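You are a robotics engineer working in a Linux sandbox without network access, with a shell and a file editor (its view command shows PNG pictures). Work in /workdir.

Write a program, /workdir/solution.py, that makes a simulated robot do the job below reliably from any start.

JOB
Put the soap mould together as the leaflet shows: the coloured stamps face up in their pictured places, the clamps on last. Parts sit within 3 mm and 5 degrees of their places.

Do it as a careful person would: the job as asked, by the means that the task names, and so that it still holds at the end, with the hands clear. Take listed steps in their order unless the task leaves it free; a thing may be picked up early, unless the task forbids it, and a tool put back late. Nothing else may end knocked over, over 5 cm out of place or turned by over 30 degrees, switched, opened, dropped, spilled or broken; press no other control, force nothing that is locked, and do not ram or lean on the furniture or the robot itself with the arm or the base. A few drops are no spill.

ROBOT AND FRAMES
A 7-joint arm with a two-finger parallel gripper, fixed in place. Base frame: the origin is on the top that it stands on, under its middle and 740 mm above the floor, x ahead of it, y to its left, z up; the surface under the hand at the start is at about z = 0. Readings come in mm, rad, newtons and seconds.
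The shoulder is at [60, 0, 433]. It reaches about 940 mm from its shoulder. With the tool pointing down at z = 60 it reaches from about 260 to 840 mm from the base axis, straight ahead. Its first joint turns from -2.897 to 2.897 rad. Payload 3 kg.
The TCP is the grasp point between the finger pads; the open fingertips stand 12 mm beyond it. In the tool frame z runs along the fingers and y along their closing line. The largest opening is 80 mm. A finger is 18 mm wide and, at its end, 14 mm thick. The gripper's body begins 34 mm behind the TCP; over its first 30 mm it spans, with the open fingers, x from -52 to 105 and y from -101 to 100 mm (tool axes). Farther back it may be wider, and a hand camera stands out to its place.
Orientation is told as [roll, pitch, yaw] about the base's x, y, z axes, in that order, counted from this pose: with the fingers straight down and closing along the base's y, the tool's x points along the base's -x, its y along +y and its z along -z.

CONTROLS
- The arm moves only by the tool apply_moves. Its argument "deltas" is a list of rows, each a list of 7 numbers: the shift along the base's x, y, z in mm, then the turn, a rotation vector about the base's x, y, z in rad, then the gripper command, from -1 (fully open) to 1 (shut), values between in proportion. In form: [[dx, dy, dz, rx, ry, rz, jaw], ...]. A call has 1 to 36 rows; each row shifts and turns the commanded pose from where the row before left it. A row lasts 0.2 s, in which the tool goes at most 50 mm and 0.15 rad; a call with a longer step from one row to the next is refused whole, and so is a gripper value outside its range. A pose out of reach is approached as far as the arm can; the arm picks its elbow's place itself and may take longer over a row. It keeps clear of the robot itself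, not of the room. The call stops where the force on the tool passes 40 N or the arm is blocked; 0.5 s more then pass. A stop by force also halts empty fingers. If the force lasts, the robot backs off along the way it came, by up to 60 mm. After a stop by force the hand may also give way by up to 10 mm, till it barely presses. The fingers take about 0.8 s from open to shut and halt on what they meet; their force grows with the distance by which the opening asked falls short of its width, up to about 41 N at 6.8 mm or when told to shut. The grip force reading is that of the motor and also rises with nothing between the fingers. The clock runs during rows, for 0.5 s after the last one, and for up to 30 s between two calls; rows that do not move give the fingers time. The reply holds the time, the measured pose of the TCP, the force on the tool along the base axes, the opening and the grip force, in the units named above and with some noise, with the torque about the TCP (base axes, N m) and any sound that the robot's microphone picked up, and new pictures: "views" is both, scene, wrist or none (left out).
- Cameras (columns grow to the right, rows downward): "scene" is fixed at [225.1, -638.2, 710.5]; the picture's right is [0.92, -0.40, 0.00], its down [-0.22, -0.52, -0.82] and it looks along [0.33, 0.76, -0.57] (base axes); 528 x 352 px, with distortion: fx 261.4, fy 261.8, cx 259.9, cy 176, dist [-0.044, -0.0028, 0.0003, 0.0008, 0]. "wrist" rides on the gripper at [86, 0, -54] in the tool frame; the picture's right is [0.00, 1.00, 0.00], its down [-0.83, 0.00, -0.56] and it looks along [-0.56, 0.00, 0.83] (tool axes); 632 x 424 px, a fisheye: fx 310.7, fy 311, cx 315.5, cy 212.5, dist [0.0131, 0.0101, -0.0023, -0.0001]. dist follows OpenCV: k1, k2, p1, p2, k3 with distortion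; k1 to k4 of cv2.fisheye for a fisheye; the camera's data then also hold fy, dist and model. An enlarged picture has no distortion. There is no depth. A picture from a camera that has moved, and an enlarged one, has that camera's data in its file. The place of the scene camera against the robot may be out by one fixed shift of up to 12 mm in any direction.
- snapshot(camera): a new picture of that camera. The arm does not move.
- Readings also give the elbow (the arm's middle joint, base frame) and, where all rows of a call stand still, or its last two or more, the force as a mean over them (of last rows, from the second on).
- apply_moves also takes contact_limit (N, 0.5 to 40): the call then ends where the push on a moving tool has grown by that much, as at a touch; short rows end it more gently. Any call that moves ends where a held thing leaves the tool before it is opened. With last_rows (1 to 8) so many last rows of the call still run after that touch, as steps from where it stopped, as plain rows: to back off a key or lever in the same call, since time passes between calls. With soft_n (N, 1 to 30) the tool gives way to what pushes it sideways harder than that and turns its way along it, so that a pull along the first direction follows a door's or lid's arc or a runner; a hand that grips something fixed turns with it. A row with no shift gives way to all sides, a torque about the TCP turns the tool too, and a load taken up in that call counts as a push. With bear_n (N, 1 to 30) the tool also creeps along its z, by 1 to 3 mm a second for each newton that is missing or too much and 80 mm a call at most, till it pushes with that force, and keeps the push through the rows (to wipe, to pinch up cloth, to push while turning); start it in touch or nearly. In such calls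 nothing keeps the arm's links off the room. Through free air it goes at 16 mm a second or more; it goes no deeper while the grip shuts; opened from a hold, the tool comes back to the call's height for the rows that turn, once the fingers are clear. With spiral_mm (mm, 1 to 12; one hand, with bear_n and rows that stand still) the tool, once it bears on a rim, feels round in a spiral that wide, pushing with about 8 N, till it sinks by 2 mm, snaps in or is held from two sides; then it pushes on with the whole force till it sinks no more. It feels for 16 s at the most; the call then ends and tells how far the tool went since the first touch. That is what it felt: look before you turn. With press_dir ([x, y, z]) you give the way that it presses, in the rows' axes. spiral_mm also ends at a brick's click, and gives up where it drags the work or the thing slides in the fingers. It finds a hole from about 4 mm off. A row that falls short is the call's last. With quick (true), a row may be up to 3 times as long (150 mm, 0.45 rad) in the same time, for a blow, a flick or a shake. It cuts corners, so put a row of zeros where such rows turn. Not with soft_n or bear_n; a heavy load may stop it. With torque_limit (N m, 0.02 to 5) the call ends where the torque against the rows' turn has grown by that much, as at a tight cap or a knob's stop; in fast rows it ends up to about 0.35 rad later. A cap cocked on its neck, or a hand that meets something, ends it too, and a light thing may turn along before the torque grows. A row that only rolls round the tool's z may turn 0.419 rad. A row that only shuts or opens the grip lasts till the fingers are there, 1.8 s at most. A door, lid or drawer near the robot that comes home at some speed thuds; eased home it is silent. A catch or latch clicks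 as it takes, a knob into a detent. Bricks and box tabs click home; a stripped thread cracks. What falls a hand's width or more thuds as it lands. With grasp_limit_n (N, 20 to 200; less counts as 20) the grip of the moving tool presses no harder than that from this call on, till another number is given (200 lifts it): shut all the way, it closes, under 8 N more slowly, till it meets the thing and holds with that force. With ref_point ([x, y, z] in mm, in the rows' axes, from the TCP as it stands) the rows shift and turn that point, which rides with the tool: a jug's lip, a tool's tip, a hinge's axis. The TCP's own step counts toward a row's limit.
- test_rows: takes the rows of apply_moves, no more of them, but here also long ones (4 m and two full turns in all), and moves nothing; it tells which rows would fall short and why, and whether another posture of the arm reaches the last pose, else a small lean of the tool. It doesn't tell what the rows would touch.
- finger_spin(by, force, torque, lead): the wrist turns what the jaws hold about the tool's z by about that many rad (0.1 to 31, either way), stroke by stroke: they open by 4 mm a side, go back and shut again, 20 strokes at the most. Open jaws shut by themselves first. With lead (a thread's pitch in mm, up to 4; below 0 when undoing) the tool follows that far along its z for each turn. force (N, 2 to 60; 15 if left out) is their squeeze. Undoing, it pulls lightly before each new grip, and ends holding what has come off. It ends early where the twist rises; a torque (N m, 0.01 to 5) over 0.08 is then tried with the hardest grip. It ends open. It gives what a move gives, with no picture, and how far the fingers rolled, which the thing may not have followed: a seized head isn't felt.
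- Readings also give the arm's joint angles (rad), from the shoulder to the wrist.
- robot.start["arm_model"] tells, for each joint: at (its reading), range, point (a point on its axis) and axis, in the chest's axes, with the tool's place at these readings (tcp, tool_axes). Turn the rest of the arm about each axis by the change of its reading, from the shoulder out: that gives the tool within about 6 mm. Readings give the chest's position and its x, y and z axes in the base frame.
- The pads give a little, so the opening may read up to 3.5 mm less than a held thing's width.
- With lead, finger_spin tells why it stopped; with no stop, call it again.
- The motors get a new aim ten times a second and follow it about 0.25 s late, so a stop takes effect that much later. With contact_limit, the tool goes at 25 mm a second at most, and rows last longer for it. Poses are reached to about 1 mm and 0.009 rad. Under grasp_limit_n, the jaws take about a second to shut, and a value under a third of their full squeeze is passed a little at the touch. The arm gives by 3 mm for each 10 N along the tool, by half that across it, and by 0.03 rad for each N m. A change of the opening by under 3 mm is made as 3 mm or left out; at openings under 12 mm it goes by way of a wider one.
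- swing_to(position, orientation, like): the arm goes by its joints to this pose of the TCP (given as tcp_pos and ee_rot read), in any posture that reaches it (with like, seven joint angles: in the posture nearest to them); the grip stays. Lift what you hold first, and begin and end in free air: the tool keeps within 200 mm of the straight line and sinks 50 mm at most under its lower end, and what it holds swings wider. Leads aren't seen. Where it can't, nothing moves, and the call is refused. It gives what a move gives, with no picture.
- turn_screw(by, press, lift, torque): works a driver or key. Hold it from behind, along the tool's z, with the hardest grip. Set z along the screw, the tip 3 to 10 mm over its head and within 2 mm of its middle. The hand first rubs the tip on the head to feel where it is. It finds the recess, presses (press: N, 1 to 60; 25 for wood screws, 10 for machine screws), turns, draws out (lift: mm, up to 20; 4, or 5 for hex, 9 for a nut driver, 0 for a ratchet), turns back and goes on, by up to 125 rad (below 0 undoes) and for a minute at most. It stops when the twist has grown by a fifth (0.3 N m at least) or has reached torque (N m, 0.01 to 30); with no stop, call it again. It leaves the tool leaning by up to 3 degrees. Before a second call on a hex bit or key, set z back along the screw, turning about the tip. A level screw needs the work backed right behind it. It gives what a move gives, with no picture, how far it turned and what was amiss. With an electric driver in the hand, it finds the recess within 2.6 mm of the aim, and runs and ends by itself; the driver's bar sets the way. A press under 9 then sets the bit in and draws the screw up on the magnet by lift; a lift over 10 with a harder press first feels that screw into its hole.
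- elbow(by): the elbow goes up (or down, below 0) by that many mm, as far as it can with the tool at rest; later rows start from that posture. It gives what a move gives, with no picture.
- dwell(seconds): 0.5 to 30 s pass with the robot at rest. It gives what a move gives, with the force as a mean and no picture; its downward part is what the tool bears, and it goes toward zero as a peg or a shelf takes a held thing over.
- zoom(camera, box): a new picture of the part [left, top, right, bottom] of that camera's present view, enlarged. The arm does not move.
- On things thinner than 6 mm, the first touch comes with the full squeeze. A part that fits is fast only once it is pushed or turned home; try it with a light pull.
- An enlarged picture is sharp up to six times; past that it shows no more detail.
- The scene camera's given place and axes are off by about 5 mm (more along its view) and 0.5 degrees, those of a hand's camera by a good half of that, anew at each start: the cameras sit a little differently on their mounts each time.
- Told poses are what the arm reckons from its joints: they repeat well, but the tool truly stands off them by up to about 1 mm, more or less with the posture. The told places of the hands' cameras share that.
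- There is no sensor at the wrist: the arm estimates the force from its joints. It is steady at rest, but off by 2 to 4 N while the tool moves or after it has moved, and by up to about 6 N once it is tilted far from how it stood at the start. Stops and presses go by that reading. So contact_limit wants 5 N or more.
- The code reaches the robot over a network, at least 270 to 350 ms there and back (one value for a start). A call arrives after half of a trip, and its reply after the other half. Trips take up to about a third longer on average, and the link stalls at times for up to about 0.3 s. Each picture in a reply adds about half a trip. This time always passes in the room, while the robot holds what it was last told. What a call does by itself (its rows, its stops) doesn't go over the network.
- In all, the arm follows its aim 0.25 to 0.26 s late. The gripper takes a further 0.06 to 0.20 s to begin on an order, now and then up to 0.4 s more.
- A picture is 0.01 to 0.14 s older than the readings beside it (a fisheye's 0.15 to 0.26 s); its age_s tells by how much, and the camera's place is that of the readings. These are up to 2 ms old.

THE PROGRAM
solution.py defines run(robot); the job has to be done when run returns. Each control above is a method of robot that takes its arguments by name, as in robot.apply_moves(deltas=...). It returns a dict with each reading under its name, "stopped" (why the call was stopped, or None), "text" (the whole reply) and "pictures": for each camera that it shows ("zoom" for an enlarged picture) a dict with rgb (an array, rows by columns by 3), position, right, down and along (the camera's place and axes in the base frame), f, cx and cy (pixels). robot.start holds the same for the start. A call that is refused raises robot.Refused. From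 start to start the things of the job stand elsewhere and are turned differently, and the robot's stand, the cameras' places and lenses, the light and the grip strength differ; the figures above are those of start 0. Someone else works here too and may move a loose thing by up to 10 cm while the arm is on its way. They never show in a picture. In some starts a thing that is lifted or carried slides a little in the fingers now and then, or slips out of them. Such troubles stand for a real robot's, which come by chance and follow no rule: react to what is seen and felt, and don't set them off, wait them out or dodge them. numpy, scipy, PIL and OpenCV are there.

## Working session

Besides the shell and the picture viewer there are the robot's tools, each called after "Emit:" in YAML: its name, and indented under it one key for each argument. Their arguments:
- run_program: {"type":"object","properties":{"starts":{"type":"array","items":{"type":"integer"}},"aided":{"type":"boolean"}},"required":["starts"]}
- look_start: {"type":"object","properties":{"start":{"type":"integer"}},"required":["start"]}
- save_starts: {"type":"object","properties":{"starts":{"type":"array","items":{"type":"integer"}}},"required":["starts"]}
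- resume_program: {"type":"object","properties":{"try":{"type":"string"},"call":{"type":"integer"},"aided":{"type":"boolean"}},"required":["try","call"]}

Start 0 reads:
t: 0.0
tcp_pos: [288.3, 375.4, 335.7]
ee_rot: [0.003, -0.002, -0.004]
ft_force: [0.0, 0.0, 0.0]
wrist_torque: [0.0, 0.0, 0.0]
width: 79.9
gripper_force: 0.0
joint angles: [0.962, -0.187, 0.063, 2.552, 0.017, 0.773, 1.014]
elbow: [68.9, 21.0, 759.1]
chest position: [0.0, -0.0, 432.8]
chest axes: [[1.0, -0.0002, 0.0], [0.0002, 1.0, 0.0], [0.0, 0.0, 1.0]]
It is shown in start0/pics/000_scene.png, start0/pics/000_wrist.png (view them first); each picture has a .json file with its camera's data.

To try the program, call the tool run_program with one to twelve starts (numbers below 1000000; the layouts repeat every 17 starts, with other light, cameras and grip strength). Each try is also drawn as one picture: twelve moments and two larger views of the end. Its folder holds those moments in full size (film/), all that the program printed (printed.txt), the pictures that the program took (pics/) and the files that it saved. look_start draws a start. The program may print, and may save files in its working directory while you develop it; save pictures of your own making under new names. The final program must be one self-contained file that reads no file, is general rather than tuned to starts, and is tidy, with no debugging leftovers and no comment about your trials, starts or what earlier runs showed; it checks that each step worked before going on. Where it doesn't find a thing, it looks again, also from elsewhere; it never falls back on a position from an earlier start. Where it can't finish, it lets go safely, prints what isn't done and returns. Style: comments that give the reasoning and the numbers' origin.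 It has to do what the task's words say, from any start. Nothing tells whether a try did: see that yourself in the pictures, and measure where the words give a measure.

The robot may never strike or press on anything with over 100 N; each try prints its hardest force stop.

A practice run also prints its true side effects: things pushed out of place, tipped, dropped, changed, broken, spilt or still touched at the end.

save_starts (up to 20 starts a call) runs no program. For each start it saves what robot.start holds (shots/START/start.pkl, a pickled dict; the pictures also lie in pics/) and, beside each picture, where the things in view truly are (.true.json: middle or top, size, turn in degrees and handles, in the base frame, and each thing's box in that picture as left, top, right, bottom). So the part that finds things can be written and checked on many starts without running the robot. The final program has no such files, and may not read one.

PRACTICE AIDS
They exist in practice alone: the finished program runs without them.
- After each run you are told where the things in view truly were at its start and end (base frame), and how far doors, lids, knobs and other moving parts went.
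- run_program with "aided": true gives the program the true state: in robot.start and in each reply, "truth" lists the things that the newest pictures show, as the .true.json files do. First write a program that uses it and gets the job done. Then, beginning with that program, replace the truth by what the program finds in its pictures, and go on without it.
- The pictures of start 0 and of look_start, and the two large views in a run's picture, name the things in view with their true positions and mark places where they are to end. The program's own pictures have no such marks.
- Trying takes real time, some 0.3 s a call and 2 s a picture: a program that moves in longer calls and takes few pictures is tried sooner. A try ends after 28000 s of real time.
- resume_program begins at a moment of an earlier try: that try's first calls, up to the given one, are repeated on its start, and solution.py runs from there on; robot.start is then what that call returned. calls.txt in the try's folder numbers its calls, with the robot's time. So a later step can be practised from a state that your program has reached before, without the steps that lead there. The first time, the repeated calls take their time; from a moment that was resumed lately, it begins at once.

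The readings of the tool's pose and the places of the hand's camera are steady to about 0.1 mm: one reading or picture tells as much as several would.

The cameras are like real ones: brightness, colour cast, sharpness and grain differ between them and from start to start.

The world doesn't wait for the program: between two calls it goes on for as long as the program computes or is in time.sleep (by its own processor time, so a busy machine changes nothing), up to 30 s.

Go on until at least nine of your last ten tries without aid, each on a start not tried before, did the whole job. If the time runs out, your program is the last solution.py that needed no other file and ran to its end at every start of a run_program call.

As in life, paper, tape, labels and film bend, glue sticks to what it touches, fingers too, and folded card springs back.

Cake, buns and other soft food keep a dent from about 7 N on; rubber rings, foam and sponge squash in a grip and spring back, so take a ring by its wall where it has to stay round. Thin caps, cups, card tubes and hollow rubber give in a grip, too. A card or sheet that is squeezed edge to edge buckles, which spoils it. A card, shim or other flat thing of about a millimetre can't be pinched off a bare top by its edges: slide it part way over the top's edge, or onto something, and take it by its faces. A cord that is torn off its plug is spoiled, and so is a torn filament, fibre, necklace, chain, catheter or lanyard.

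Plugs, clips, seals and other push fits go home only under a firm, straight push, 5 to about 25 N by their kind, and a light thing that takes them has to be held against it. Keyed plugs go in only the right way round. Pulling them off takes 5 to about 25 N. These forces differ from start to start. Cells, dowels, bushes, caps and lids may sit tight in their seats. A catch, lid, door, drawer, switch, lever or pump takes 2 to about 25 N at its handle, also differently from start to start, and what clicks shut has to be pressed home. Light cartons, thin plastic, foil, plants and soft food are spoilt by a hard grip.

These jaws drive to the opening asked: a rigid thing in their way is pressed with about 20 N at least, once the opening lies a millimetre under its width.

```bash
cd /workdir; ls -laR . | head -50; cat start0/pics/*.json
```

```text
.:
total 16
drwxr-xr-x  4 agent agent 4096 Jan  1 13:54 .
drwxr-xr-x 22 root  root  4096 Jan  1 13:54 ..
drwxr-xr-x  2 agent agent 4096 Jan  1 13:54 pics
drwxr-xr-x  3 agent agent 4096 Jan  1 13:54 start0

./pics:
total 8
drwxr-xr-x 2 agent agent 4096 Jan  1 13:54 .
drwxr-xr-x 4 agent agent 4096 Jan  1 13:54 ..

./start0:
total 12
drwxr-xr-x 3 agent agent 4096 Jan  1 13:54 .
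drwxr-xr-x 4 agent agent 4096 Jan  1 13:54 ..
drwxr-xr-x 2 agent agent 4096 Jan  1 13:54 pics

./start0/pics:
total 648
drwxr-xr-x 2 agent agent   4096 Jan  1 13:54 .
drwxr-xr-x 3 agent agent   4096 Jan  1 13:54 ..
-rw-r--r-- 1 agent agent    272 Jan  1  1970 000_scene.json
-rw-r--r-- 1 agent agent 242627 Jan  1  1970 000_scene.png
-rw-r--r-- 1 agent agent    267 Jan  1  1970 000_wrist.json
-rw-r--r-- 1 agent agent 400714 Jan  1  1970 000_wrist.png
{"position": [225.1, -638.2, 710.5], "right": [0.918, -0.3966, 0.0], "down": [-0.2249, -0.5206, -0.8237], "along": [0.3267, 0.7561, -0.5671], "f": 261.4, "cx": 259.9, "cy": 176.0, "fy": 261.8, "dist": [-0.044, -0.0028, 0.0003, 0.0008, 0], "model": "radial", "age_s": 0.05}{"position": [201.9, 375.6, 390.0], "right": [0.0019, 1.0, 0.0025], "down": [0.8272, -0.003, 0.5619], "along": [0.5619, 0.001, -0.8272], "f": 310.7, "cx": 315.5, "cy": 212.5, "fy": 311.0, "dist": [0.0131, 0.0101, -0.0023, -0.0001], "model": "fisheye", "age_s": 0.169}
```

View /workdir/start0/pics/000_scene.png

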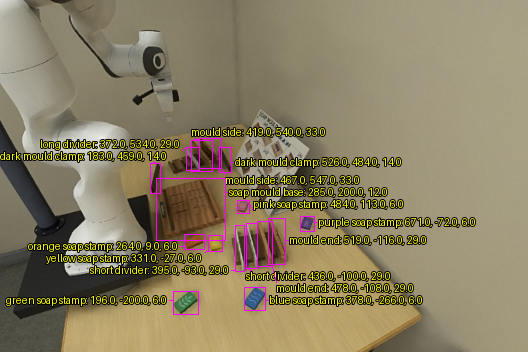

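View /workdir/start0/pics/000_wrist.png

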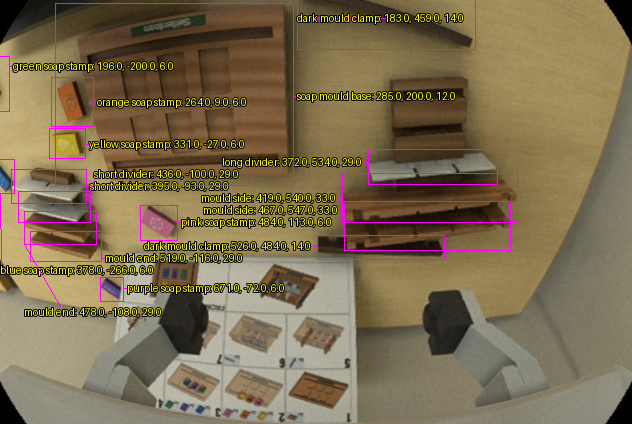

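Emit:
save_starts:
  starts: [0,1,2,3,4,5,6,7,8,9,10,11,12,13,14,15,16]

```text
shots/0: start.pkl, pics/000_scene.true.json, pics/000_wrist.true.json
shots/1: start.pkl, pics/000_scene.true.json, pics/000_wrist.true.json
shots/2: start.pkl, pics/000_scene.true.json, pics/000_wrist.true.json
shots/3: start.pkl, pics/000_scene.true.json, pics/000_wrist.true.json
shots/4: start.pkl, pics/000_scene.true.json, pics/000_wrist.true.json
shots/5: start.pkl, pics/000_scene.true.json, pics/000_wrist.true.json
shots/6: start.pkl, pics/000_scene.true.json, pics/000_wrist.true.json
shots/7: start.pkl, pics/000_scene.true.json, pics/000_wrist.true.json
shots/8: start.pkl, pics/000_scene.true.json, pics/000_wrist.true.json
shots/9: start.pkl, pics/000_scene.true.json, pics/000_wrist.true.json
shots/10: start.pkl, pics/000_scene.true.json, pics/000_wrist.true.json
shots/11: start.pkl, pics/000_scene.true.json, pics/000_wrist.true.json
shots/12: start.pkl, pics/000_scene.true.json, pics/000_wrist.true.json
shots/13: start.pkl, pics/000_scene.true.json, pics/000_wrist.true.json
shots/14: start.pkl, pics/000_scene.true.json, pics/000_wrist.true.json
shots/15: start.pkl, pics/000_scene.true.json, pics/000_wrist.true.json
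shots/16: start.pkl, pics/000_scene.true.json, pics/000_wrist.true.json
```

Emit:
look_start:
  start: 1

```text
t: 0.0
tcp_pos: [418.5, 61.5, 349.4]
ee_rot: [0.0, 0.0, 0.0]
ft_force: [0.0, 0.0, 0.0]
wrist_torque: [0.0, 0.0, 0.0]
width: 80.1
gripper_force: 0.0
joint angles: [0.182, -0.452, -0.012, 2.761, -0.007, 0.834, 0.176]
elbow: [-3.2, -12.0, 753.0]
chest position: [-0.2, 0.1, 432.9]
chest axes: [[1.0, -0.0002, 0.0], [0.0002, 1.0, 0.0], [0.0, 0.0, 1.0]]
pictures: runs/002_start1/pics/000_scene.png, runs/002_start1/pics/000_wrist.png
```

```bash
cd /workdir; ls -R shots/0 runs; cat shots/0/pics/000_scene.true.json; echo; python3 -c "
import pickle
d=pickle.load(open('shots/0/start.pkl','rb'))
for k,v in d.items():
    if k!='pictures': print(k,v)
for k,v in d['pictures'].items(): print(k,{a:(b if a!='rgb' else b.shape) for a,b in v.items()})
"; nproc; free -g; python3 -c "import cv2,scipy,numpy;print(cv2.__version__,scipy.__version__,numpy.__version__)"; pip list 2>/dev/null
```

```text
runs:
002_start1

runs/002_start1:
pics

runs/002_start1/pics:
000_scene.json
000_scene.png
000_wrist.json
000_wrist.png

shots/0:
pics
start.pkl

shots/0/pics:
000_scene.json
000_scene.png
000_scene.true.json
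000_wrist.json
000_wrist.png
000_wrist.true.json
{"time_s": 0.0, "things": [{"name": "pink soap stamp", "centre": [484.0, 113.0, 6.0], "size": [36.0, 56.0, 11.0], "yaw": 141.0, "tilt": 0, "foot_top_z": [0.0, 11.0], "box": [237, 200, 249, 213]}, {"name": "orange soap stamp", "centre": [264.0, 9.0, 6.0], "size": [36.0, 56.0, 11.0], "yaw": 97.0, "tilt": 0, "foot_top_z": [0.0, 11.0], "box": [184, 234, 204, 249]}, {"name": "yellow soap stamp", "centre": [331.0, -27.0, 6.0], "size": [36.0, 56.0, 11.0], "yaw": -4.0, "tilt": 0, "foot_top_z": [0.0, 11.0], "box": [208, 235, 222, 251]}, {"name": "green soap stamp", "centre": [196.0, -200.0, 6.0], "size": [36.0, 56.0, 11.0], "yaw": -67.0, "tilt": 0, "foot_top_z": [0.0, 11.0], "box": [173, 291, 198, 314]}, {"name": "purple soap stamp", "centre": [671.0, -72.0, 6.0], "size": [36.0, 56.0, 11.0], "yaw": 134.0, "tilt": 0, "foot_top_z": [0.0, 11.0], "box": [300, 216, 314, 231]}, {"name": "blue soap stamp", "centre": [378.0, -266.0, 6.0], "size": [36.0, 56.0, 11.0], "yaw": -57.0, "tilt": 0, "foot_top_z": [0.0, 11.0], "box": [244, 287, 265, 310]}, {"name": "dark mould clamp", "centre": [183.0, 459.0, 14.0], "size": [208.0, 12.0, 28.0], "yaw": 78.0, "tilt": 0, "foot_top_z": [0.0, 28.0], "box": [150, 163, 160, 193]}, {"name": "dark mould clamp", "centre": [526.0, 484.0, 14.0], "size": [208.0, 12.0, 28.0], "yaw": 86.0, "tilt": 0, "foot_top_z": [0.0, 28.0], "box": [219, 147, 231, 172]}, {"name": "long divider", "centre": [372.0, 534.0, 29.0], "size": [172.0, 4.0, 46.0], "yaw": -82.0, "tilt": 0, "foot_top_z": [6.0, 52.0], "box": [186, 147, 199, 170]}, {"name": "mould side", "centre": [419.0, 540.0, 33.0], "size": [254.0, 12.0, 54.0], "yaw": -82.0, "tilt": 0, "foot_top_z": [6.0, 60.0], "box": [191, 140, 212, 171]}, {"name": "mould side", "centre":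 [467.0, 547.0, 33.0], "size": [254.0, 12.0, 54.0], "yaw": 98.0, "tilt": 0, "foot_top_z": [6.0, 60.0], "box": [199, 138, 221, 168]}, {"name": "short divider", "centre": [395.0, -93.0, 29.0], "size": [156.0, 4.0, 46.0], "yaw": -101.0, "tilt": 0, "foot_top_z": [6.0, 52.0], "box": [235, 225, 244, 271]}, {"name": "short divider", "centre": [436.0, -100.0, 29.0], "size": [156.0, 4.0, 46.0], "yaw": -101.0, "tilt": 0, "foot_top_z": [6.0, 52.0], "box": [246, 223, 257, 268]}, {"name": "mould end", "centre": [478.0, -108.0, 29.0], "size": [158.0, 12.0, 46.0], "yaw": -101.0, "tilt": 0, "foot_top_z": [6.0, 52.0], "box": [257, 221, 272, 266]}, {"name": "mould end", "centre": [519.0, -116.0, 29.0], "size": [158.0, 12.0, 46.0], "yaw": -101.0, "tilt": 0, "foot_top_z": [6.0, 52.0], "box": [268, 218, 285, 264]}, {"name": "soap mould base", "centre": [285.0, 200.0, 12.0], "size": [280.0, 217.0, 24.0], "yaw": -90.0, "tilt": 0, "foot_top_z": [0.0, 24.0], "box": [156, 178, 225, 240]}]}
stopped None
text t: 0.0
tcp_pos: [288.3, 375.4, 335.7]
ee_rot: [0.003, -0.002, -0.004]
ft_force: [0.0, 0.0, 0.0]
wrist_torque: [0.0, 0.0, 0.0]
width: 79.9
gripper_force: 0.0
joint angles: [0.962, -0.187, 0.063, 2.552, 0.017, 0.773, 1.014]
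elbow: [68.9, 21.0, 759.1]
chest position: [0.0, -0.0, 432.8]
chest axes: [[1.0, -0.0002, 0.0], [0.0002, 1.0, 0.0], [0.0, 0.0, 1.0]]
t 0.0
tcp_pos [288.3, 375.4, 335.7]
ee_rot [0.003, -0.002, -0.004]
ft_force [0.0, 0.0, 0.0]
wrist_torque [0.0, 0.0, 0.0]
width 79.9
gripper_force 0.0
joint angles [0.962, -0.187, 0.063, 2.552, 0.017, 0.773, 1.014]
elbow [68.9, 21.0, 759.1]
chest position [0.0, -0.0, 432.8]
chest axes [[1.0, -0.0002, 0.0], [0.0002, 1.0, 0.0], [0.0, 0.0, 1.0]]
arm_model {'at': [0.96255, -0.18588, 0.06266, 2.55132, 0.01728, 0.77301, 1.01421], 'range': [[-2.86234, 2.86234], [-1.72788, 1.72788], [-2.86234, 2.86234], [0.10472, 3.03687], [-2.86234, 2.86234], [-0.57596, 3.12414], [-3.64774, 2.07694]], 'point': [[60.0, 0.0, 0.0], [60.0, 0.0, 0.0], [26.6, -47.9, 310.6], [68.6, 21.4, 325.8], [241.2, 300.1, 109.5], [241.2, 300.1, 109.5], [288.0, 375.0, 2.8]], 'axis': [[0.0, 0.0, 1.0], [-0.8206, 0.5715, 0.0], [-0.1057, -0.1517, 0.9828], [-0.8542, 0.5199, -0.0116], [0.3712, 0.5939, -0.7138], [-0.8477, 0.5305, 0.0006], [0.0011, 0.0028, -1.0]], 'slides': [False, False, False, False, False, False, False], 'tcp': [288.1, 375.3, -97.2], 'tool_axes': [[-1.0, 0.0026, -0.0011], [0.0026, 1.0, 0.0028], [0.0011, 0.0028, -1.0]]}
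scene {'position': array([ 225.1, -638.2,  710.5]), 'right': array([ 0.918 , -0.3966,  0.    ]), 'down': array([-0.2249, -0.5206, -0.8237]), 'along': array([ 0.3267,  0.7561, -0.5671]), 'f': 261.4, 'cx': 259.9, 'cy': 176.0, 'fy': 261.8, 'dist': array([-0.044 , -0.0028,  0.0003,  0.0008,  0.    ]), 'model': 'radial', 'age_s': 0.05, 'rgb': (352, 528, 3)}
wrist {'position': array([201.9, 375.6, 390. ]), 'right': array([0.0019, 1.    , 0.0025]), 'down': array([ 0.8272, -0.003 ,  0.5619]), 'along': array([ 0.5619,  0.001 , -0.8272]), 'f': 310.7, 'cx': 315.5, 'cy': 212.5, 'fy': 311.0, 'dist': array([ 0.0131,  0.0101, -0.0023, -0.0001]), 'model': 'fisheye', 'age_s': 0.169, 'rgb': (424, 632, 3)}
2
               total        used        free      shared  buff/cache   available
Mem:               3           0           3           0           0           3
Swap:              0           0           0
4.12.0 1.16.1 2.3.5
```

View /workdir/runs/002_start1/pics/000_scene.png

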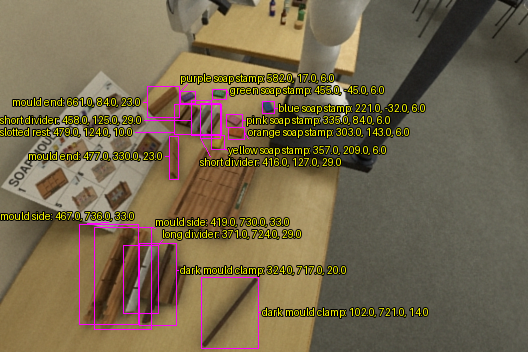

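View /workdir/runs/002_start1/pics/000_wrist.png

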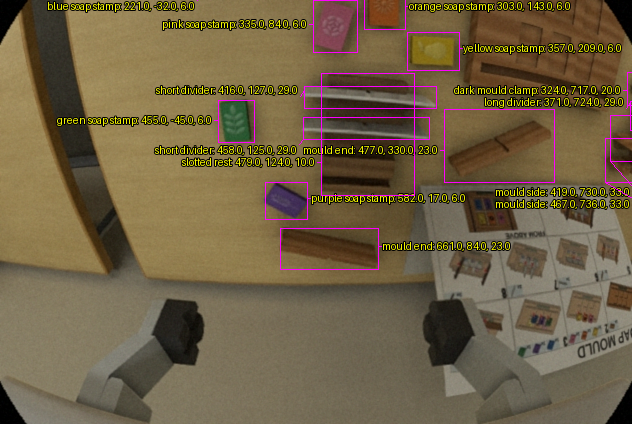

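```bash
cd /workdir; mkdir -p tmp; cat > tmp/list.py <<'E'
import json,pickle
for s in range(17):
    d=pickle.load(open(f'shots/{s}/start.pkl','rb'))
    print('== start',s,d['tcp_pos'],d['ee_rot'],'scene',d['pictures']['scene']['position'],d['pictures']['scene']['along'],d['pictures']['scene']['f'],d['pictures']['scene']['rgb'].shape,d['pictures']['wrist']['f'],d['pictures']['wrist']['rgb'].shape, d['chest position'])
    seen={}
    for c in('scene','wrist'):
        for t in json.load(open(f'shots/{s}/pics/000_{c}.true.json'))['things']:
            seen[(t['name'],tuple(t['centre']))]=t
    for k in sorted(seen):
        t=seen[k]; print('  ',t['name'],[int(x) for x in t['centre']],[int(x) for x in t['size']],int(t['yaw']),t['tilt'] or '',{a:b for a,b in t.items() if a not in('name','centre','size','yaw','tilt','foot_top_z','box')} or '')
E
python3 tmp/list.py > tmp/list.txt; head -130 tmp/list.txt; grep == tmp/list.txt
python3 - <<'E'
import pickle,cv2,numpy as np
for g in range(3):
    ims=[]
    for s in range(g*6,min(17,g*6+6)):
        d=pickle.load(open(f'/workdir/shots/{s}/start.pkl','rb'))
        a=cv2.resize(d['pictures']['scene']['rgb'],(636,424)); 
        a=a.copy();cv2.putText(a,str(s),(5,25),0,1,(255,0,0),2)
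        ims.append(a)
    while len(ims)<6: ims.append(ims[0]*0)
    cv2.imwrite(f'/workdir/tmp/sc{g}.png',np.vstack([np.hstack(ims[:3]),np.hstack(ims[3:])])[...,::-1])
E
```

```text
== start 0 [288.3, 375.4, 335.7] [0.003, -0.002, -0.004] scene [ 225.1 -638.2  710.5] [ 0.3267  0.7561 -0.5671] 261.4 (352, 528, 3) 310.7 (424, 632, 3) [0.0, -0.0, 432.8]
   blue soap stamp [378, -266, 6] [36, 56, 11] -57  
   dark mould clamp [183, 459, 14] [208, 12, 28] 78  
   dark mould clamp [526, 484, 14] [208, 12, 28] 86  
   green soap stamp [196, -200, 6] [36, 56, 11] -67  
   long divider [372, 534, 29] [172, 4, 46] -82  
   mould end [478, -108, 29] [158, 12, 46] -101  
   mould end [519, -116, 29] [158, 12, 46] -101  
   mould side [419, 540, 33] [254, 12, 54] -82  
   mould side [467, 547, 33] [254, 12, 54] 98  
   orange soap stamp [264, 9, 6] [36, 56, 11] 97  
   pink soap stamp [484, 113, 6] [36, 56, 11] 141  
   purple soap stamp [671, -72, 6] [36, 56, 11] 134  
   short divider [395, -93, 29] [156, 4, 46] -101  
   short divider [436, -100, 29] [156, 4, 46] -101  
   soap mould base [285, 200, 12] [280, 217, 24] -90  
   yellow soap stamp [331, -27, 6] [36, 56, 11] -4  
== start 1 [418.5, 61.5, 349.4] [0.0, 0.0, 0.0] scene [ 52.1 643.1 705.6] [ 0.1373 -0.4474 -0.8838] 216.2 (352, 528, 3) 310.7 (424, 632, 3) [-0.2, 0.1, 432.9]
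   blue soap stamp [221, -32, 6] [36, 56, 11] 38  
   dark mould clamp [102, 721, 14] [208, 12, 28] -113  
   dark mould clamp [324, 717, 20] [208, 12, 28] -83  
   green soap stamp [455, -45, 6] [36, 56, 11] 92  
   long divider [371, 724, 29] [172, 4, 46] -83  
   mould end [477, 330, 23] [158, 12, 46] 117  
   mould end [661, 84, 23] [158, 12, 46] -104  
   mould side [419, 730, 33] [254, 12, 54] -83  
   mould side [467, 736, 33] [254, 12, 54] 97  
   orange soap stamp [303, 143, 6] [36, 56, 11] -88  
   pink soap stamp [335, 84, 6] [36, 56, 11] 74  
   purple soap stamp [582, 17, 6] [36, 56, 11] 147  
   short divider [416, 127, 29] [156, 4, 46] -93  
   short divider [458, 125, 29] [156, 4, 46] -93  
   slotted rest [479, 124, 10] [100, 162, 20] -93  
   yellow soap stamp [357, 209, 6] [36, 56, 11] -176  
== start 2 [460.2, 149.8, 332.8] [0.0, 0.0, 0.0] scene [ 219.1 -492.8  705.6] [-0.0548  0.4639 -0.8842] 223.4 (352, 528, 3) 310.7 (424, 632, 3) [-0.2, 0.0, 433.0]
   blue soap stamp [197, -147, 6] [36, 56, 11] -147  
   dark mould clamp [648, 232, 20] [208, 12, 28] -144  
   dark mould clamp [676, 193, 20] [208, 12, 28] -144  
   green soap stamp [280, -192, 6] [36, 56, 11] 48  
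   long divider [705, 155, 29] [172, 4, 46] -144  
   mould end [398, -154, 23] [158, 12, 46] -41  
   mould end [472, -436, 23] [158, 12, 46] -31  
   mould side [733, 116, 33] [254, 12, 54] -144  
   mould side [762, 78, 33] [254, 12, 54] 36  
   orange soap stamp [213, 45, 6] [36, 56, 11] -164  
   pink soap stamp [544, -109, 6] [36, 56, 11] 136  
   purple soap stamp [259, -367, 6] [36, 56, 11] -166  
   short divider [329, -237, 29] [156, 4, 46] -135  
   short divider [359, -267, 29] [156, 4, 46] -135  
   soap mould base [449, 46, 12] [280, 217, 24] -135  
   yellow soap stamp [251, -49, 6] [36, 56, 11] -2  
== start 3 [281.8, 465.2, 305.6] [0.0, 0.0, 0.0] scene [ 394.6 -491.9  707.2] [-0.3449  0.5185 -0.7824] 243.5 (352, 528, 3) 310.7 (424, 632, 3) [0.1, 0.0, 433.0]
   blue soap stamp [270, -64, 6] [36, 56, 11] -78  
   dark mould clamp [-6, 369, 14] [208, 12, 28] -1  
   dark mould clamp [248, 567, 20] [208, 12, 28] -90  
   green soap stamp [371, -175, 6] [36, 56, 11] -42  
   long divider [296, 567, 29] [172, 4, 46] -90  
   mould end [454, 236, 23] [158, 12, 46] -69  
   mould end [549, -125, 6] [158, 12, 46] -2 90 
   mould side [344, 566, 33] [254, 12, 54] -90  
   mould side [392, 566, 33] [254, 12, 54] 90  
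   orange soap stamp [175, 43, 6] [36, 56, 11] 176  
   pink soap stamp [257, -184, 6] [36, 56, 11] -4  
   purple soap stamp [581, 15, 6] [36, 56, 11] 99  
   short divider [350, -35, 29] [156, 4, 46] -90  
   short divider [392, -35, 29] [156, 4, 46] -90  
   slotted rest [296, 567, 10] [100, 228, 20] -90  
   yellow soap stamp [177, -99, 6] [36, 56, 11] 85  
== start 4 [428.1, 289.9, 335.2] [0.0, 0.0, 0.0] scene [ 55.7 642.4 547. ] [ 0.37  -0.489 -0.79 ] 216.2 (352, 528, 3) 310.7 (424, 632, 3) [0.1, -0.2, 432.9]
   blue soap stamp [199, 96, 6] [36, 56, 11] -94  
   dark mould clamp [216, 766, 14] [208, 12, 28] 109  
   dark mould clamp [350, 690, 20] [208, 12, 28] -87  
   green soap stamp [207, 156, 6] [36, 56, 11] -95  
   leaflet [634, 403, 133] [420, 193, 265] -93  
   long divider [398, 692, 29] [172, 4, 46] -87  
   mould end [500, 122, 29] [158, 12, 46] -86  
   mould end [632, 33, 23] [158, 12, 46] 95  
   mould side [446, 695, 33] [254, 12, 54] -87  
   mould side [494, 697, 33] [254, 12, 54] 93  
   orange soap stamp [464, 468, 6] [36, 56, 11] -120  
   pink soap stamp [458, 260, 6] [36, 56, 11] 46  
   purple soap stamp [292, 157, 6] [36, 56, 11] 55  
   short divider [374, 113, 29] [156, 4, 46] -86  
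   short divider [416, 116, 29] [156, 4, 46] -86  
   yellow soap stamp [362, -15, 6] [36, 56, 11] -82  
== start 5 [497.2, 257.2, 299.1] [0.0, 0.0, 0.0] scene [  57.8 -644.3  707.2] [ 0.501   0.3658 -0.7844] 260.5 (352, 528, 3) 310.7 (424, 632, 3) [-0.1, 0.0, 432.7]
   blue soap stamp [158, -132, 6] [36, 56, 11] -112  
   dark mould clamp [467, 374, 14] [208, 12, 28] 94  
   dark mould clamp [527, -164, 14] [208, 12, 28] -118  
   green soap stamp [19, -277, 6] [36, 56, 11] -66  
   long divider [666, 191, 29] [172, 4, 46] -108  
   mould end [353, -332, 29] [158, 12, 46] -135  
   mould end [465, -466, 23] [158, 12, 46] -155  
   mould side [712, 176, 33] [254, 12, 54] -108  
   mould side [757, 162, 33] [254, 12, 54] 72  
   orange soap stamp [238, -209, 6] [36, 56, 11] 148  
   pink soap stamp [265, -424, 6] [36, 56, 11] 17  
   purple soap stamp [199, -74, 6] [36, 56, 11] -129  
   short divider [294, -272, 29] [156, 4, 46] -135  
   short divider [323, -302, 29] [156, 4, 46] -135  
   slotted rest [666, 191, 10] [100, 228, 20] -108  
   yellow soap stamp [173, -264, 6] [36, 56, 11] -128  
== start 6 [143.7, 507.0, 318.6] [0.0, 0.0, 0.0] scene [ 403.6 -488.3  709.8] [ 0.2333  0.7535 -0.6147] 249.5 (352, 528, 3) 310.7 (424, 632, 3) [-0.0, -0.2, 432.9]
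   blue soap stamp [386, 205, 6] [36, 56, 11] -23  
   dark mould clamp [73, 585, 14] [208, 12, 28] -31  
   dark mould clamp [445, 610, 14] [208, 12, 28] 101  
   green soap stamp [263, -116, 6] [36, 56, 11] 132  
   long divider [266, 656, 29] [172, 4, 46] -74  
   mould end [450, 272, 23] [158, 12, 46] 94  
   mould end [478, 56, 29] [158, 12, 46] -92  
   mould side [312, 669, 33] [254, 12, 54] -74  
   mould side [358, 682, 33] [254, 12, 54] 106  
   orange soap stamp [204, 147, 6] [36, 56, 11] -80  
   pink soap stamp [586, 86, 6] [36, 56, 11] -14  
   purple soap stamp [255, 89, 6] [36, 56, 11] -86  
   short divider [352, 61, 29] [156, 4, 46] -92  
   short divider [394, 59, 29] [156, 4, 46] -92  
   soap mould base [235, 350, 12] [280, 217, 24] -90  
   yellow soap stamp [240, 28, 6] [36, 56, 11] 83  
== start 7 [399.9, -195.6, 302.5] [0.0, 0.0, 0.002] scene [395.7 493.  706.1] [-0.2779 -0.4513 -0.848 ] 242.3 (352, 528, 3) 310.7 (424, 632, 3) [-0.1, 0.1, 432.8]
   blue soap stamp [181, -71, 6] [36, 56, 11] -134  
   dark mould clamp [440, 329, 14] [208, 12, 28] 57  
   dark mould clamp [654, 281, 20] [208, 12, 28] -150  
   green soap stamp [230, -346, 6] [36, 56, 11] -6  
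   leaflet [710, -152, 133] [420, 193, 265] -136  
   long divider [678, 239, 29] [172, 4, 46] -150  
   mould end [369, -226, 29] [158, 12, 46] -132  
   mould end [481, -351, 23] [158, 12, 46] -14  
   mould side [702, 198, 33] [254, 12, 54] -150  
   mould side [725, 156, 33] [254, 12, 54] 30  
== start 0 [288.3, 375.4, 335.7] [0.003, -0.002, -0.004] scene [ 225.1 -638.2  710.5] [ 0.3267  0.7561 -0.5671] 261.4 (352, 528, 3) 310.7 (424, 632, 3) [0.0, -0.0, 432.8]
== start 1 [418.5, 61.5, 349.4] [0.0, 0.0, 0.0] scene [ 52.1 643.1 705.6] [ 0.1373 -0.4474 -0.8838] 216.2 (352, 528, 3) 310.7 (424, 632, 3) [-0.2, 0.1, 432.9]
== start 2 [460.2, 149.8, 332.8] [0.0, 0.0, 0.0] scene [ 219.1 -492.8  705.6] [-0.0548  0.4639 -0.8842] 223.4 (352, 528, 3) 310.7 (424, 632, 3) [-0.2, 0.0, 433.0]
== start 3 [281.8, 465.2, 305.6] [0.0, 0.0, 0.0] scene [ 394.6 -491.9  707.2] [-0.3449  0.5185 -0.7824] 243.5 (352, 528, 3) 310.7 (424, 632, 3) [0.1, 0.0, 433.0]
== start 4 [428.1, 289.9, 335.2] [0.0, 0.0, 0.0] scene [ 55.7 642.4 547. ] [ 0.37  -0.489 -0.79 ] 216.2 (352, 528, 3) 310.7 (424, 632, 3) [0.1, -0.2, 432.9]
== start 5 [497.2, 257.2, 299.1] [0.0, 0.0, 0.0] scene [  57.8 -644.3  707.2] [ 0.501   0.3658 -0.7844] 260.5 (352, 528, 3) 310.7 (424, 632, 3) [-0.1, 0.0, 432.7]
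== start 6 [143.7, 507.0, 318.6] [0.0, 0.0, 0.0] scene [ 403.6 -488.3  709.8] [ 0.2333  0.7535 -0.6147] 249.5 (352, 528, 3) 310.7 (424, 632, 3) [-0.0, -0.2, 432.9]
== start 7 [399.9, -195.6, 302.5] [0.0, 0.0, 0.002] scene [395.7 493.  706.1] [-0.2779 -0.4513 -0.848 ] 242.3 (352, 528, 3) 310.7 (424, 632, 3) [-0.1, 0.1, 432.8]
== start 8 [195.3, -351.1, 321.0] [0.0, 0.0, 0.0] scene [ 397.4 -496.6  544.4] [-0.1712  0.219  -0.9606] 216.2 (352, 528, 3) 310.7 (424, 632, 3) [0.0, -0.1, 433.1]
== start 9 [302.0, 307.2, 334.3] [0.0, 0.0, 0.0] scene [  54.8 -488.   710.8] [ 0.3087  0.7746 -0.552 ] 233.6 (352, 528, 3) 310.7 (424, 632, 3) [-0.0, 0.2, 433.0]
== start 10 [424.7, -235.0, 315.4] [0.0, 0.0, -0.002] scene [ 217.6 -489.9  547.2] [-0.1563  0.6521 -0.7418] 218.1 (352, 528, 3) 310.7 (424, 632, 3) [-0.0, -0.1, 433.0]
== start 11 [528.0, 29.3, 291.9] [0.0, 0.0, 0.0] scene [222.7 494.3 705.1] [ 0.1741 -0.3621 -0.9157] 232.2 (352, 528, 3) 310.7 (424, 632, 3) [-0.1, -0.0, 433.1]
== start 12 [410.0, 334.3, 243.1] [-0.002, 0.0, 0.0] scene [  61.1 -644.6  549.8] [ 0.7127  0.3476 -0.6092] 261.6 (352, 528, 3) 310.7 (424, 632, 3) [-0.2, -0.1, 433.3]
== start 13 [482.9, 256.0, 342.1] [0.0, 0.0, 0.0] scene [  55.2 -492.3  706.9] [ 0.3338  0.4988 -0.7998] 238.2 (352, 528, 3) 310.7 (424, 632, 3) [-0.1, -0.2, 433.0]
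== start 14 [188.1, 447.2, 282.1] [0.0, 0.0, 0.0] scene [401.6 641.3 546.5] [ 0.1068 -0.5596 -0.8218] 221.7 (352, 528, 3) 310.7 (424, 632, 3) [-0.1, 0.0, 433.1]
== start 15 [531.1, 167.2, 306.7] [0.0, 0.0, -0.002] scene [396.3 496.5 544.6] [-0.2346 -0.2251 -0.9457] 216.2 (352, 528, 3) 310.7 (424, 632, 3) [0.1, 0.1, 433.2]
== start 16 [468.0, 307.3, 307.9] [0.0, 0.0, 0.0] scene [ 400.2 -488.2  709.3] [ 0.0155  0.7639 -0.6451] 250.3 (352, 528, 3) 310.7 (424, 632, 3) [0.0, -0.2, 433.0]
```

View /workdir/tmp/sc0.png

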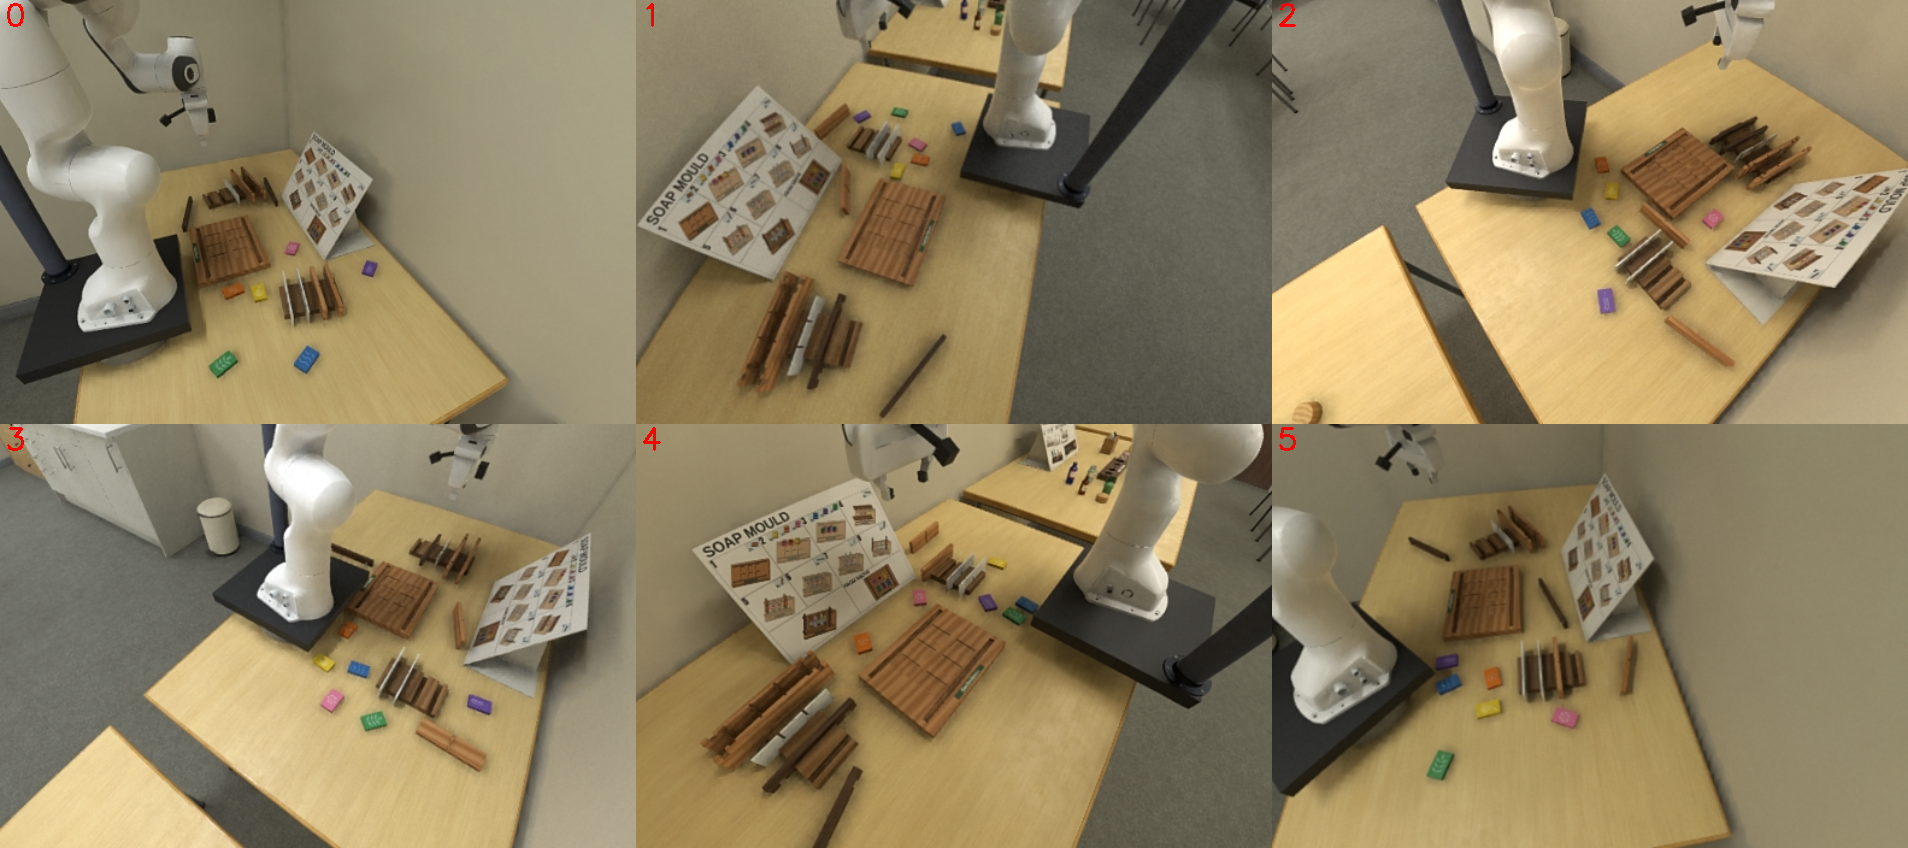

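```bash
cd /workdir; sed -n '120,400p' tmp/list.txt | grep -v "soap stamp" | cut -c1-70
```

```text
== start 7 [399.9, -195.6, 302.5] [0.0, 0.0, 0.002] scene [395.7 493. 
   dark mould clamp [440, 329, 14] [208, 12, 28] 57  
   dark mould clamp [654, 281, 20] [208, 12, 28] -150  
   leaflet [710, -152, 133] [420, 193, 265] -136  
   long divider [678, 239, 29] [172, 4, 46] -150  
   mould end [369, -226, 29] [158, 12, 46] -132  
   mould end [481, -351, 23] [158, 12, 46] -14  
   mould side [702, 198, 33] [254, 12, 54] -150  
   mould side [725, 156, 33] [254, 12, 54] 30  
   short divider [307, -169, 29] [156, 4, 46] -132  
   short divider [338, -197, 29] [156, 4, 46] -132  
   slotted rest [353, -211, 10] [100, 162, 20] -132  
== start 8 [195.3, -351.1, 321.0] [0.0, 0.0, 0.0] scene [ 397.4 -496.6
   dark mould clamp [507, 327, 14] [208, 12, 28] 9  
   dark mould clamp [623, 188, 19] [208, 12, 28] 57 3 
   long divider [631, 112, 29] [172, 4, 46] -122  
   mould end [312, -432, 29] [158, 12, 46] -135  
   mould end [410, -529, 23] [158, 12, 46] -111  
   mould side [671, 87, 33] [254, 12, 54] -122  
   mould side [712, 61, 33] [254, 12, 54] 58  
   short divider [223, -343, 29] [156, 4, 46] -135  
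   short divider [252, -373, 29] [156, 4, 46] -135  
   slotted rest [267, -387, 10] [100, 162, 20] -135  
== start 9 [302.0, 307.2, 334.3] [0.0, 0.0, 0.0] scene [  54.8 -488.  
   dark mould clamp [588, 461, 14] [208, 12, 28] -137  
   dark mould clamp [689, 270, 20] [208, 12, 28] -110  
   long divider [734, 254, 29] [172, 4, 46] -110  
   mould end [418, -255, 29] [158, 12, 46] -135  
   mould end [584, 2, 23] [158, 12, 46] 68  
   mould side [779, 237, 33] [254, 12, 54] -110  
   mould side [824, 221, 33] [254, 12, 54] 70  
   short divider [329, -166, 29] [156, 4, 46] -135  
   short divider [359, -196, 29] [156, 4, 46] -135  
   soap mould base [449, 117, 12] [280, 217, 24] -135  
== start 10 [424.7, -235.0, 315.4] [0.0, 0.0, -0.002] scene [ 217.6 -4
   dark mould clamp [123, 445, 14] [208, 12, 28] -87  
   dark mould clamp [509, 267, 14] [208, 12, 28] 95  
   long divider [353, 441, 29] [172, 4, 46] -84  
   mould end [314, -399, 23] [158, 12, 46] 143  
   mould end [472, 18, 23] [158, 12, 46] -62  
   mould side [401, 446, 33] [254, 12, 54] -84  
   mould side [448, 452, 33] [254, 12, 54] 96  
   short divider [406, -182, 29] [156, 4, 46] -90  
   short divider [448, -182, 29] [156, 4, 46] -90  
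   slotted rest [469, -182, 10] [100, 162, 20] -90  
== start 11 [528.0, 29.3, 291.9] [0.0, 0.0, 0.0] scene [222.7 494.3 70
   dark mould clamp [184, 524, 14] [208, 12, 28] 64  
   dark mould clamp [351, 526, 20] [208, 12, 28] -77  
   long divider [398, 537, 29] [172, 4, 46] -77  
   mould end [496, -91, 29] [158, 12, 46] -89  
   mould end [538, -90, 29] [158, 12, 46] -89  
   mould side [444, 548, 33] [254, 12, 54] -77  
   mould side [491, 559, 33] [254, 12, 54] 103  
   short divider [412, -92, 29] [156, 4, 46] -89  
   short divider [454, -91, 29] [156, 4, 46] -89  
   slotted rest [475, -91, 10] [100, 162, 20] -89  
== start 12 [410.0, 334.3, 243.1] [-0.002, 0.0, 0.0] scene [  61.1 -64
   dark mould clamp [739, 329, 20] [208, 12, 28] -138  
   dark mould clamp [748, 401, 20] [208, 12, 28] 43 3 
   long divider [772, 293, 29] [172, 4, 46] -138  
   mould end [421, -254, 29] [158, 12, 46] -147  
   mould end [444, -290, 29] [158, 12, 46] -147  
   mould side [804, 258, 33] [254, 12, 54] -138  
   mould side [836, 222, 33] [254, 12, 54] 42  
   short divider [376, -184, 29] [156, 4, 46] -147  
   short divider [398, -219, 29] [156, 4, 46] -147  
   soap mould base [484, 82, 12] [280, 217, 24] -135  
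== start 13 [482.9, 256.0, 342.1] [0.0, 0.0, 0.0] scene [  55.2 -492.3
   dark mould clamp [696, 100, 14] [208, 12, 28] -65  
   dark mould clamp [750, -337, 14] [208, 12, 28] -170  
   long divider [903, -147, 29] [172, 4, 46] 165  
   mould end [208, -494, 23] [158, 12, 46] -137  
   mould end [249, -327, 29] [158, 12, 46] 178  
   mould side [877, -240, 33] [254, 12, 54] -15  
   mould side [890, -194, 33] [254, 12, 54] 165  
   short divider [250, -285, 29] [156, 4, 46] 178  
   short divider [252, -243, 29] [156, 4, 46] 178  
== start 14 [188.1, 447.2, 282.1] [0.0, 0.0, 0.0] scene [401.6 641.3 5
   dark mould clamp [87, 396, 14] [208, 12, 28] 63  
   dark mould clamp [290, 572, 20] [208, 12, 28] -101 3 
   long divider [374, 502, 29] [172, 4, 46] -101  
   mould end [494, -66, 29] [158, 12, 46] -94  
   mould end [614, -174, 23] [158, 12, 46] -169  
   mould side [421, 493, 33] [254, 12, 54] -101  
   mould side [468, 483, 33] [254, 12, 54] 79  
   short divider [410, -60, 29] [156, 4, 46] -94  
   short divider [452, -63, 29] [156, 4, 46] -94  
   slotted rest [374, 502, 10] [100, 228, 20] -101  
== start 15 [531.1, 167.2, 306.7] [0.0, 0.0, -0.002] scene [396.3 496.
   dark mould clamp [168, 394, 14] [208, 12, 28] -165  
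   dark mould clamp [496, 537, 14] [208, 12, 28] 101  
   leaflet [657, 233, 133] [420, 193, 265] -93  
   long divider [313, 552, 29] [172, 4, 46] -105  
   mould end [438, 176, 23] [158, 12, 46] -84  
   mould end [506, 135, 23] [158, 12, 46] -97  
   mould side [360, 540, 33] [254, 12, 54] -105  
   mould side [406, 528, 33] [254, 12, 54] 75  
   short divider [411, -61, 29] [156, 4, 46] -92  
   short divider [453, -63, 29] [156, 4, 46] -92  
== start 16 [468.0, 307.3, 307.9] [0.0, 0.0, 0.0] scene [ 400.2 -488.2
   dark mould clamp [268, 614, 20] [208, 12, 28] -81  
   dark mould clamp [315, 622, 20] [208, 12, 28] -81  
   leaflet [662, 320, 133] [420, 193, 265] -90  
   long divider [362, 629, 29] [172, 4, 46] -81  
   mould end [484, 15, 29] [158, 12, 46] -90  
   mould end [645, 13, 23] [158, 12, 46] 50  
   mould side [410, 637, 33] [254, 12, 54] -81  
   mould side [457, 645, 33] [254, 12, 54] 99  
   short divider [400, 15, 29] [156, 4, 46] -90  
   short divider [442, 15, 29] [156, 4, 46] -90  
```

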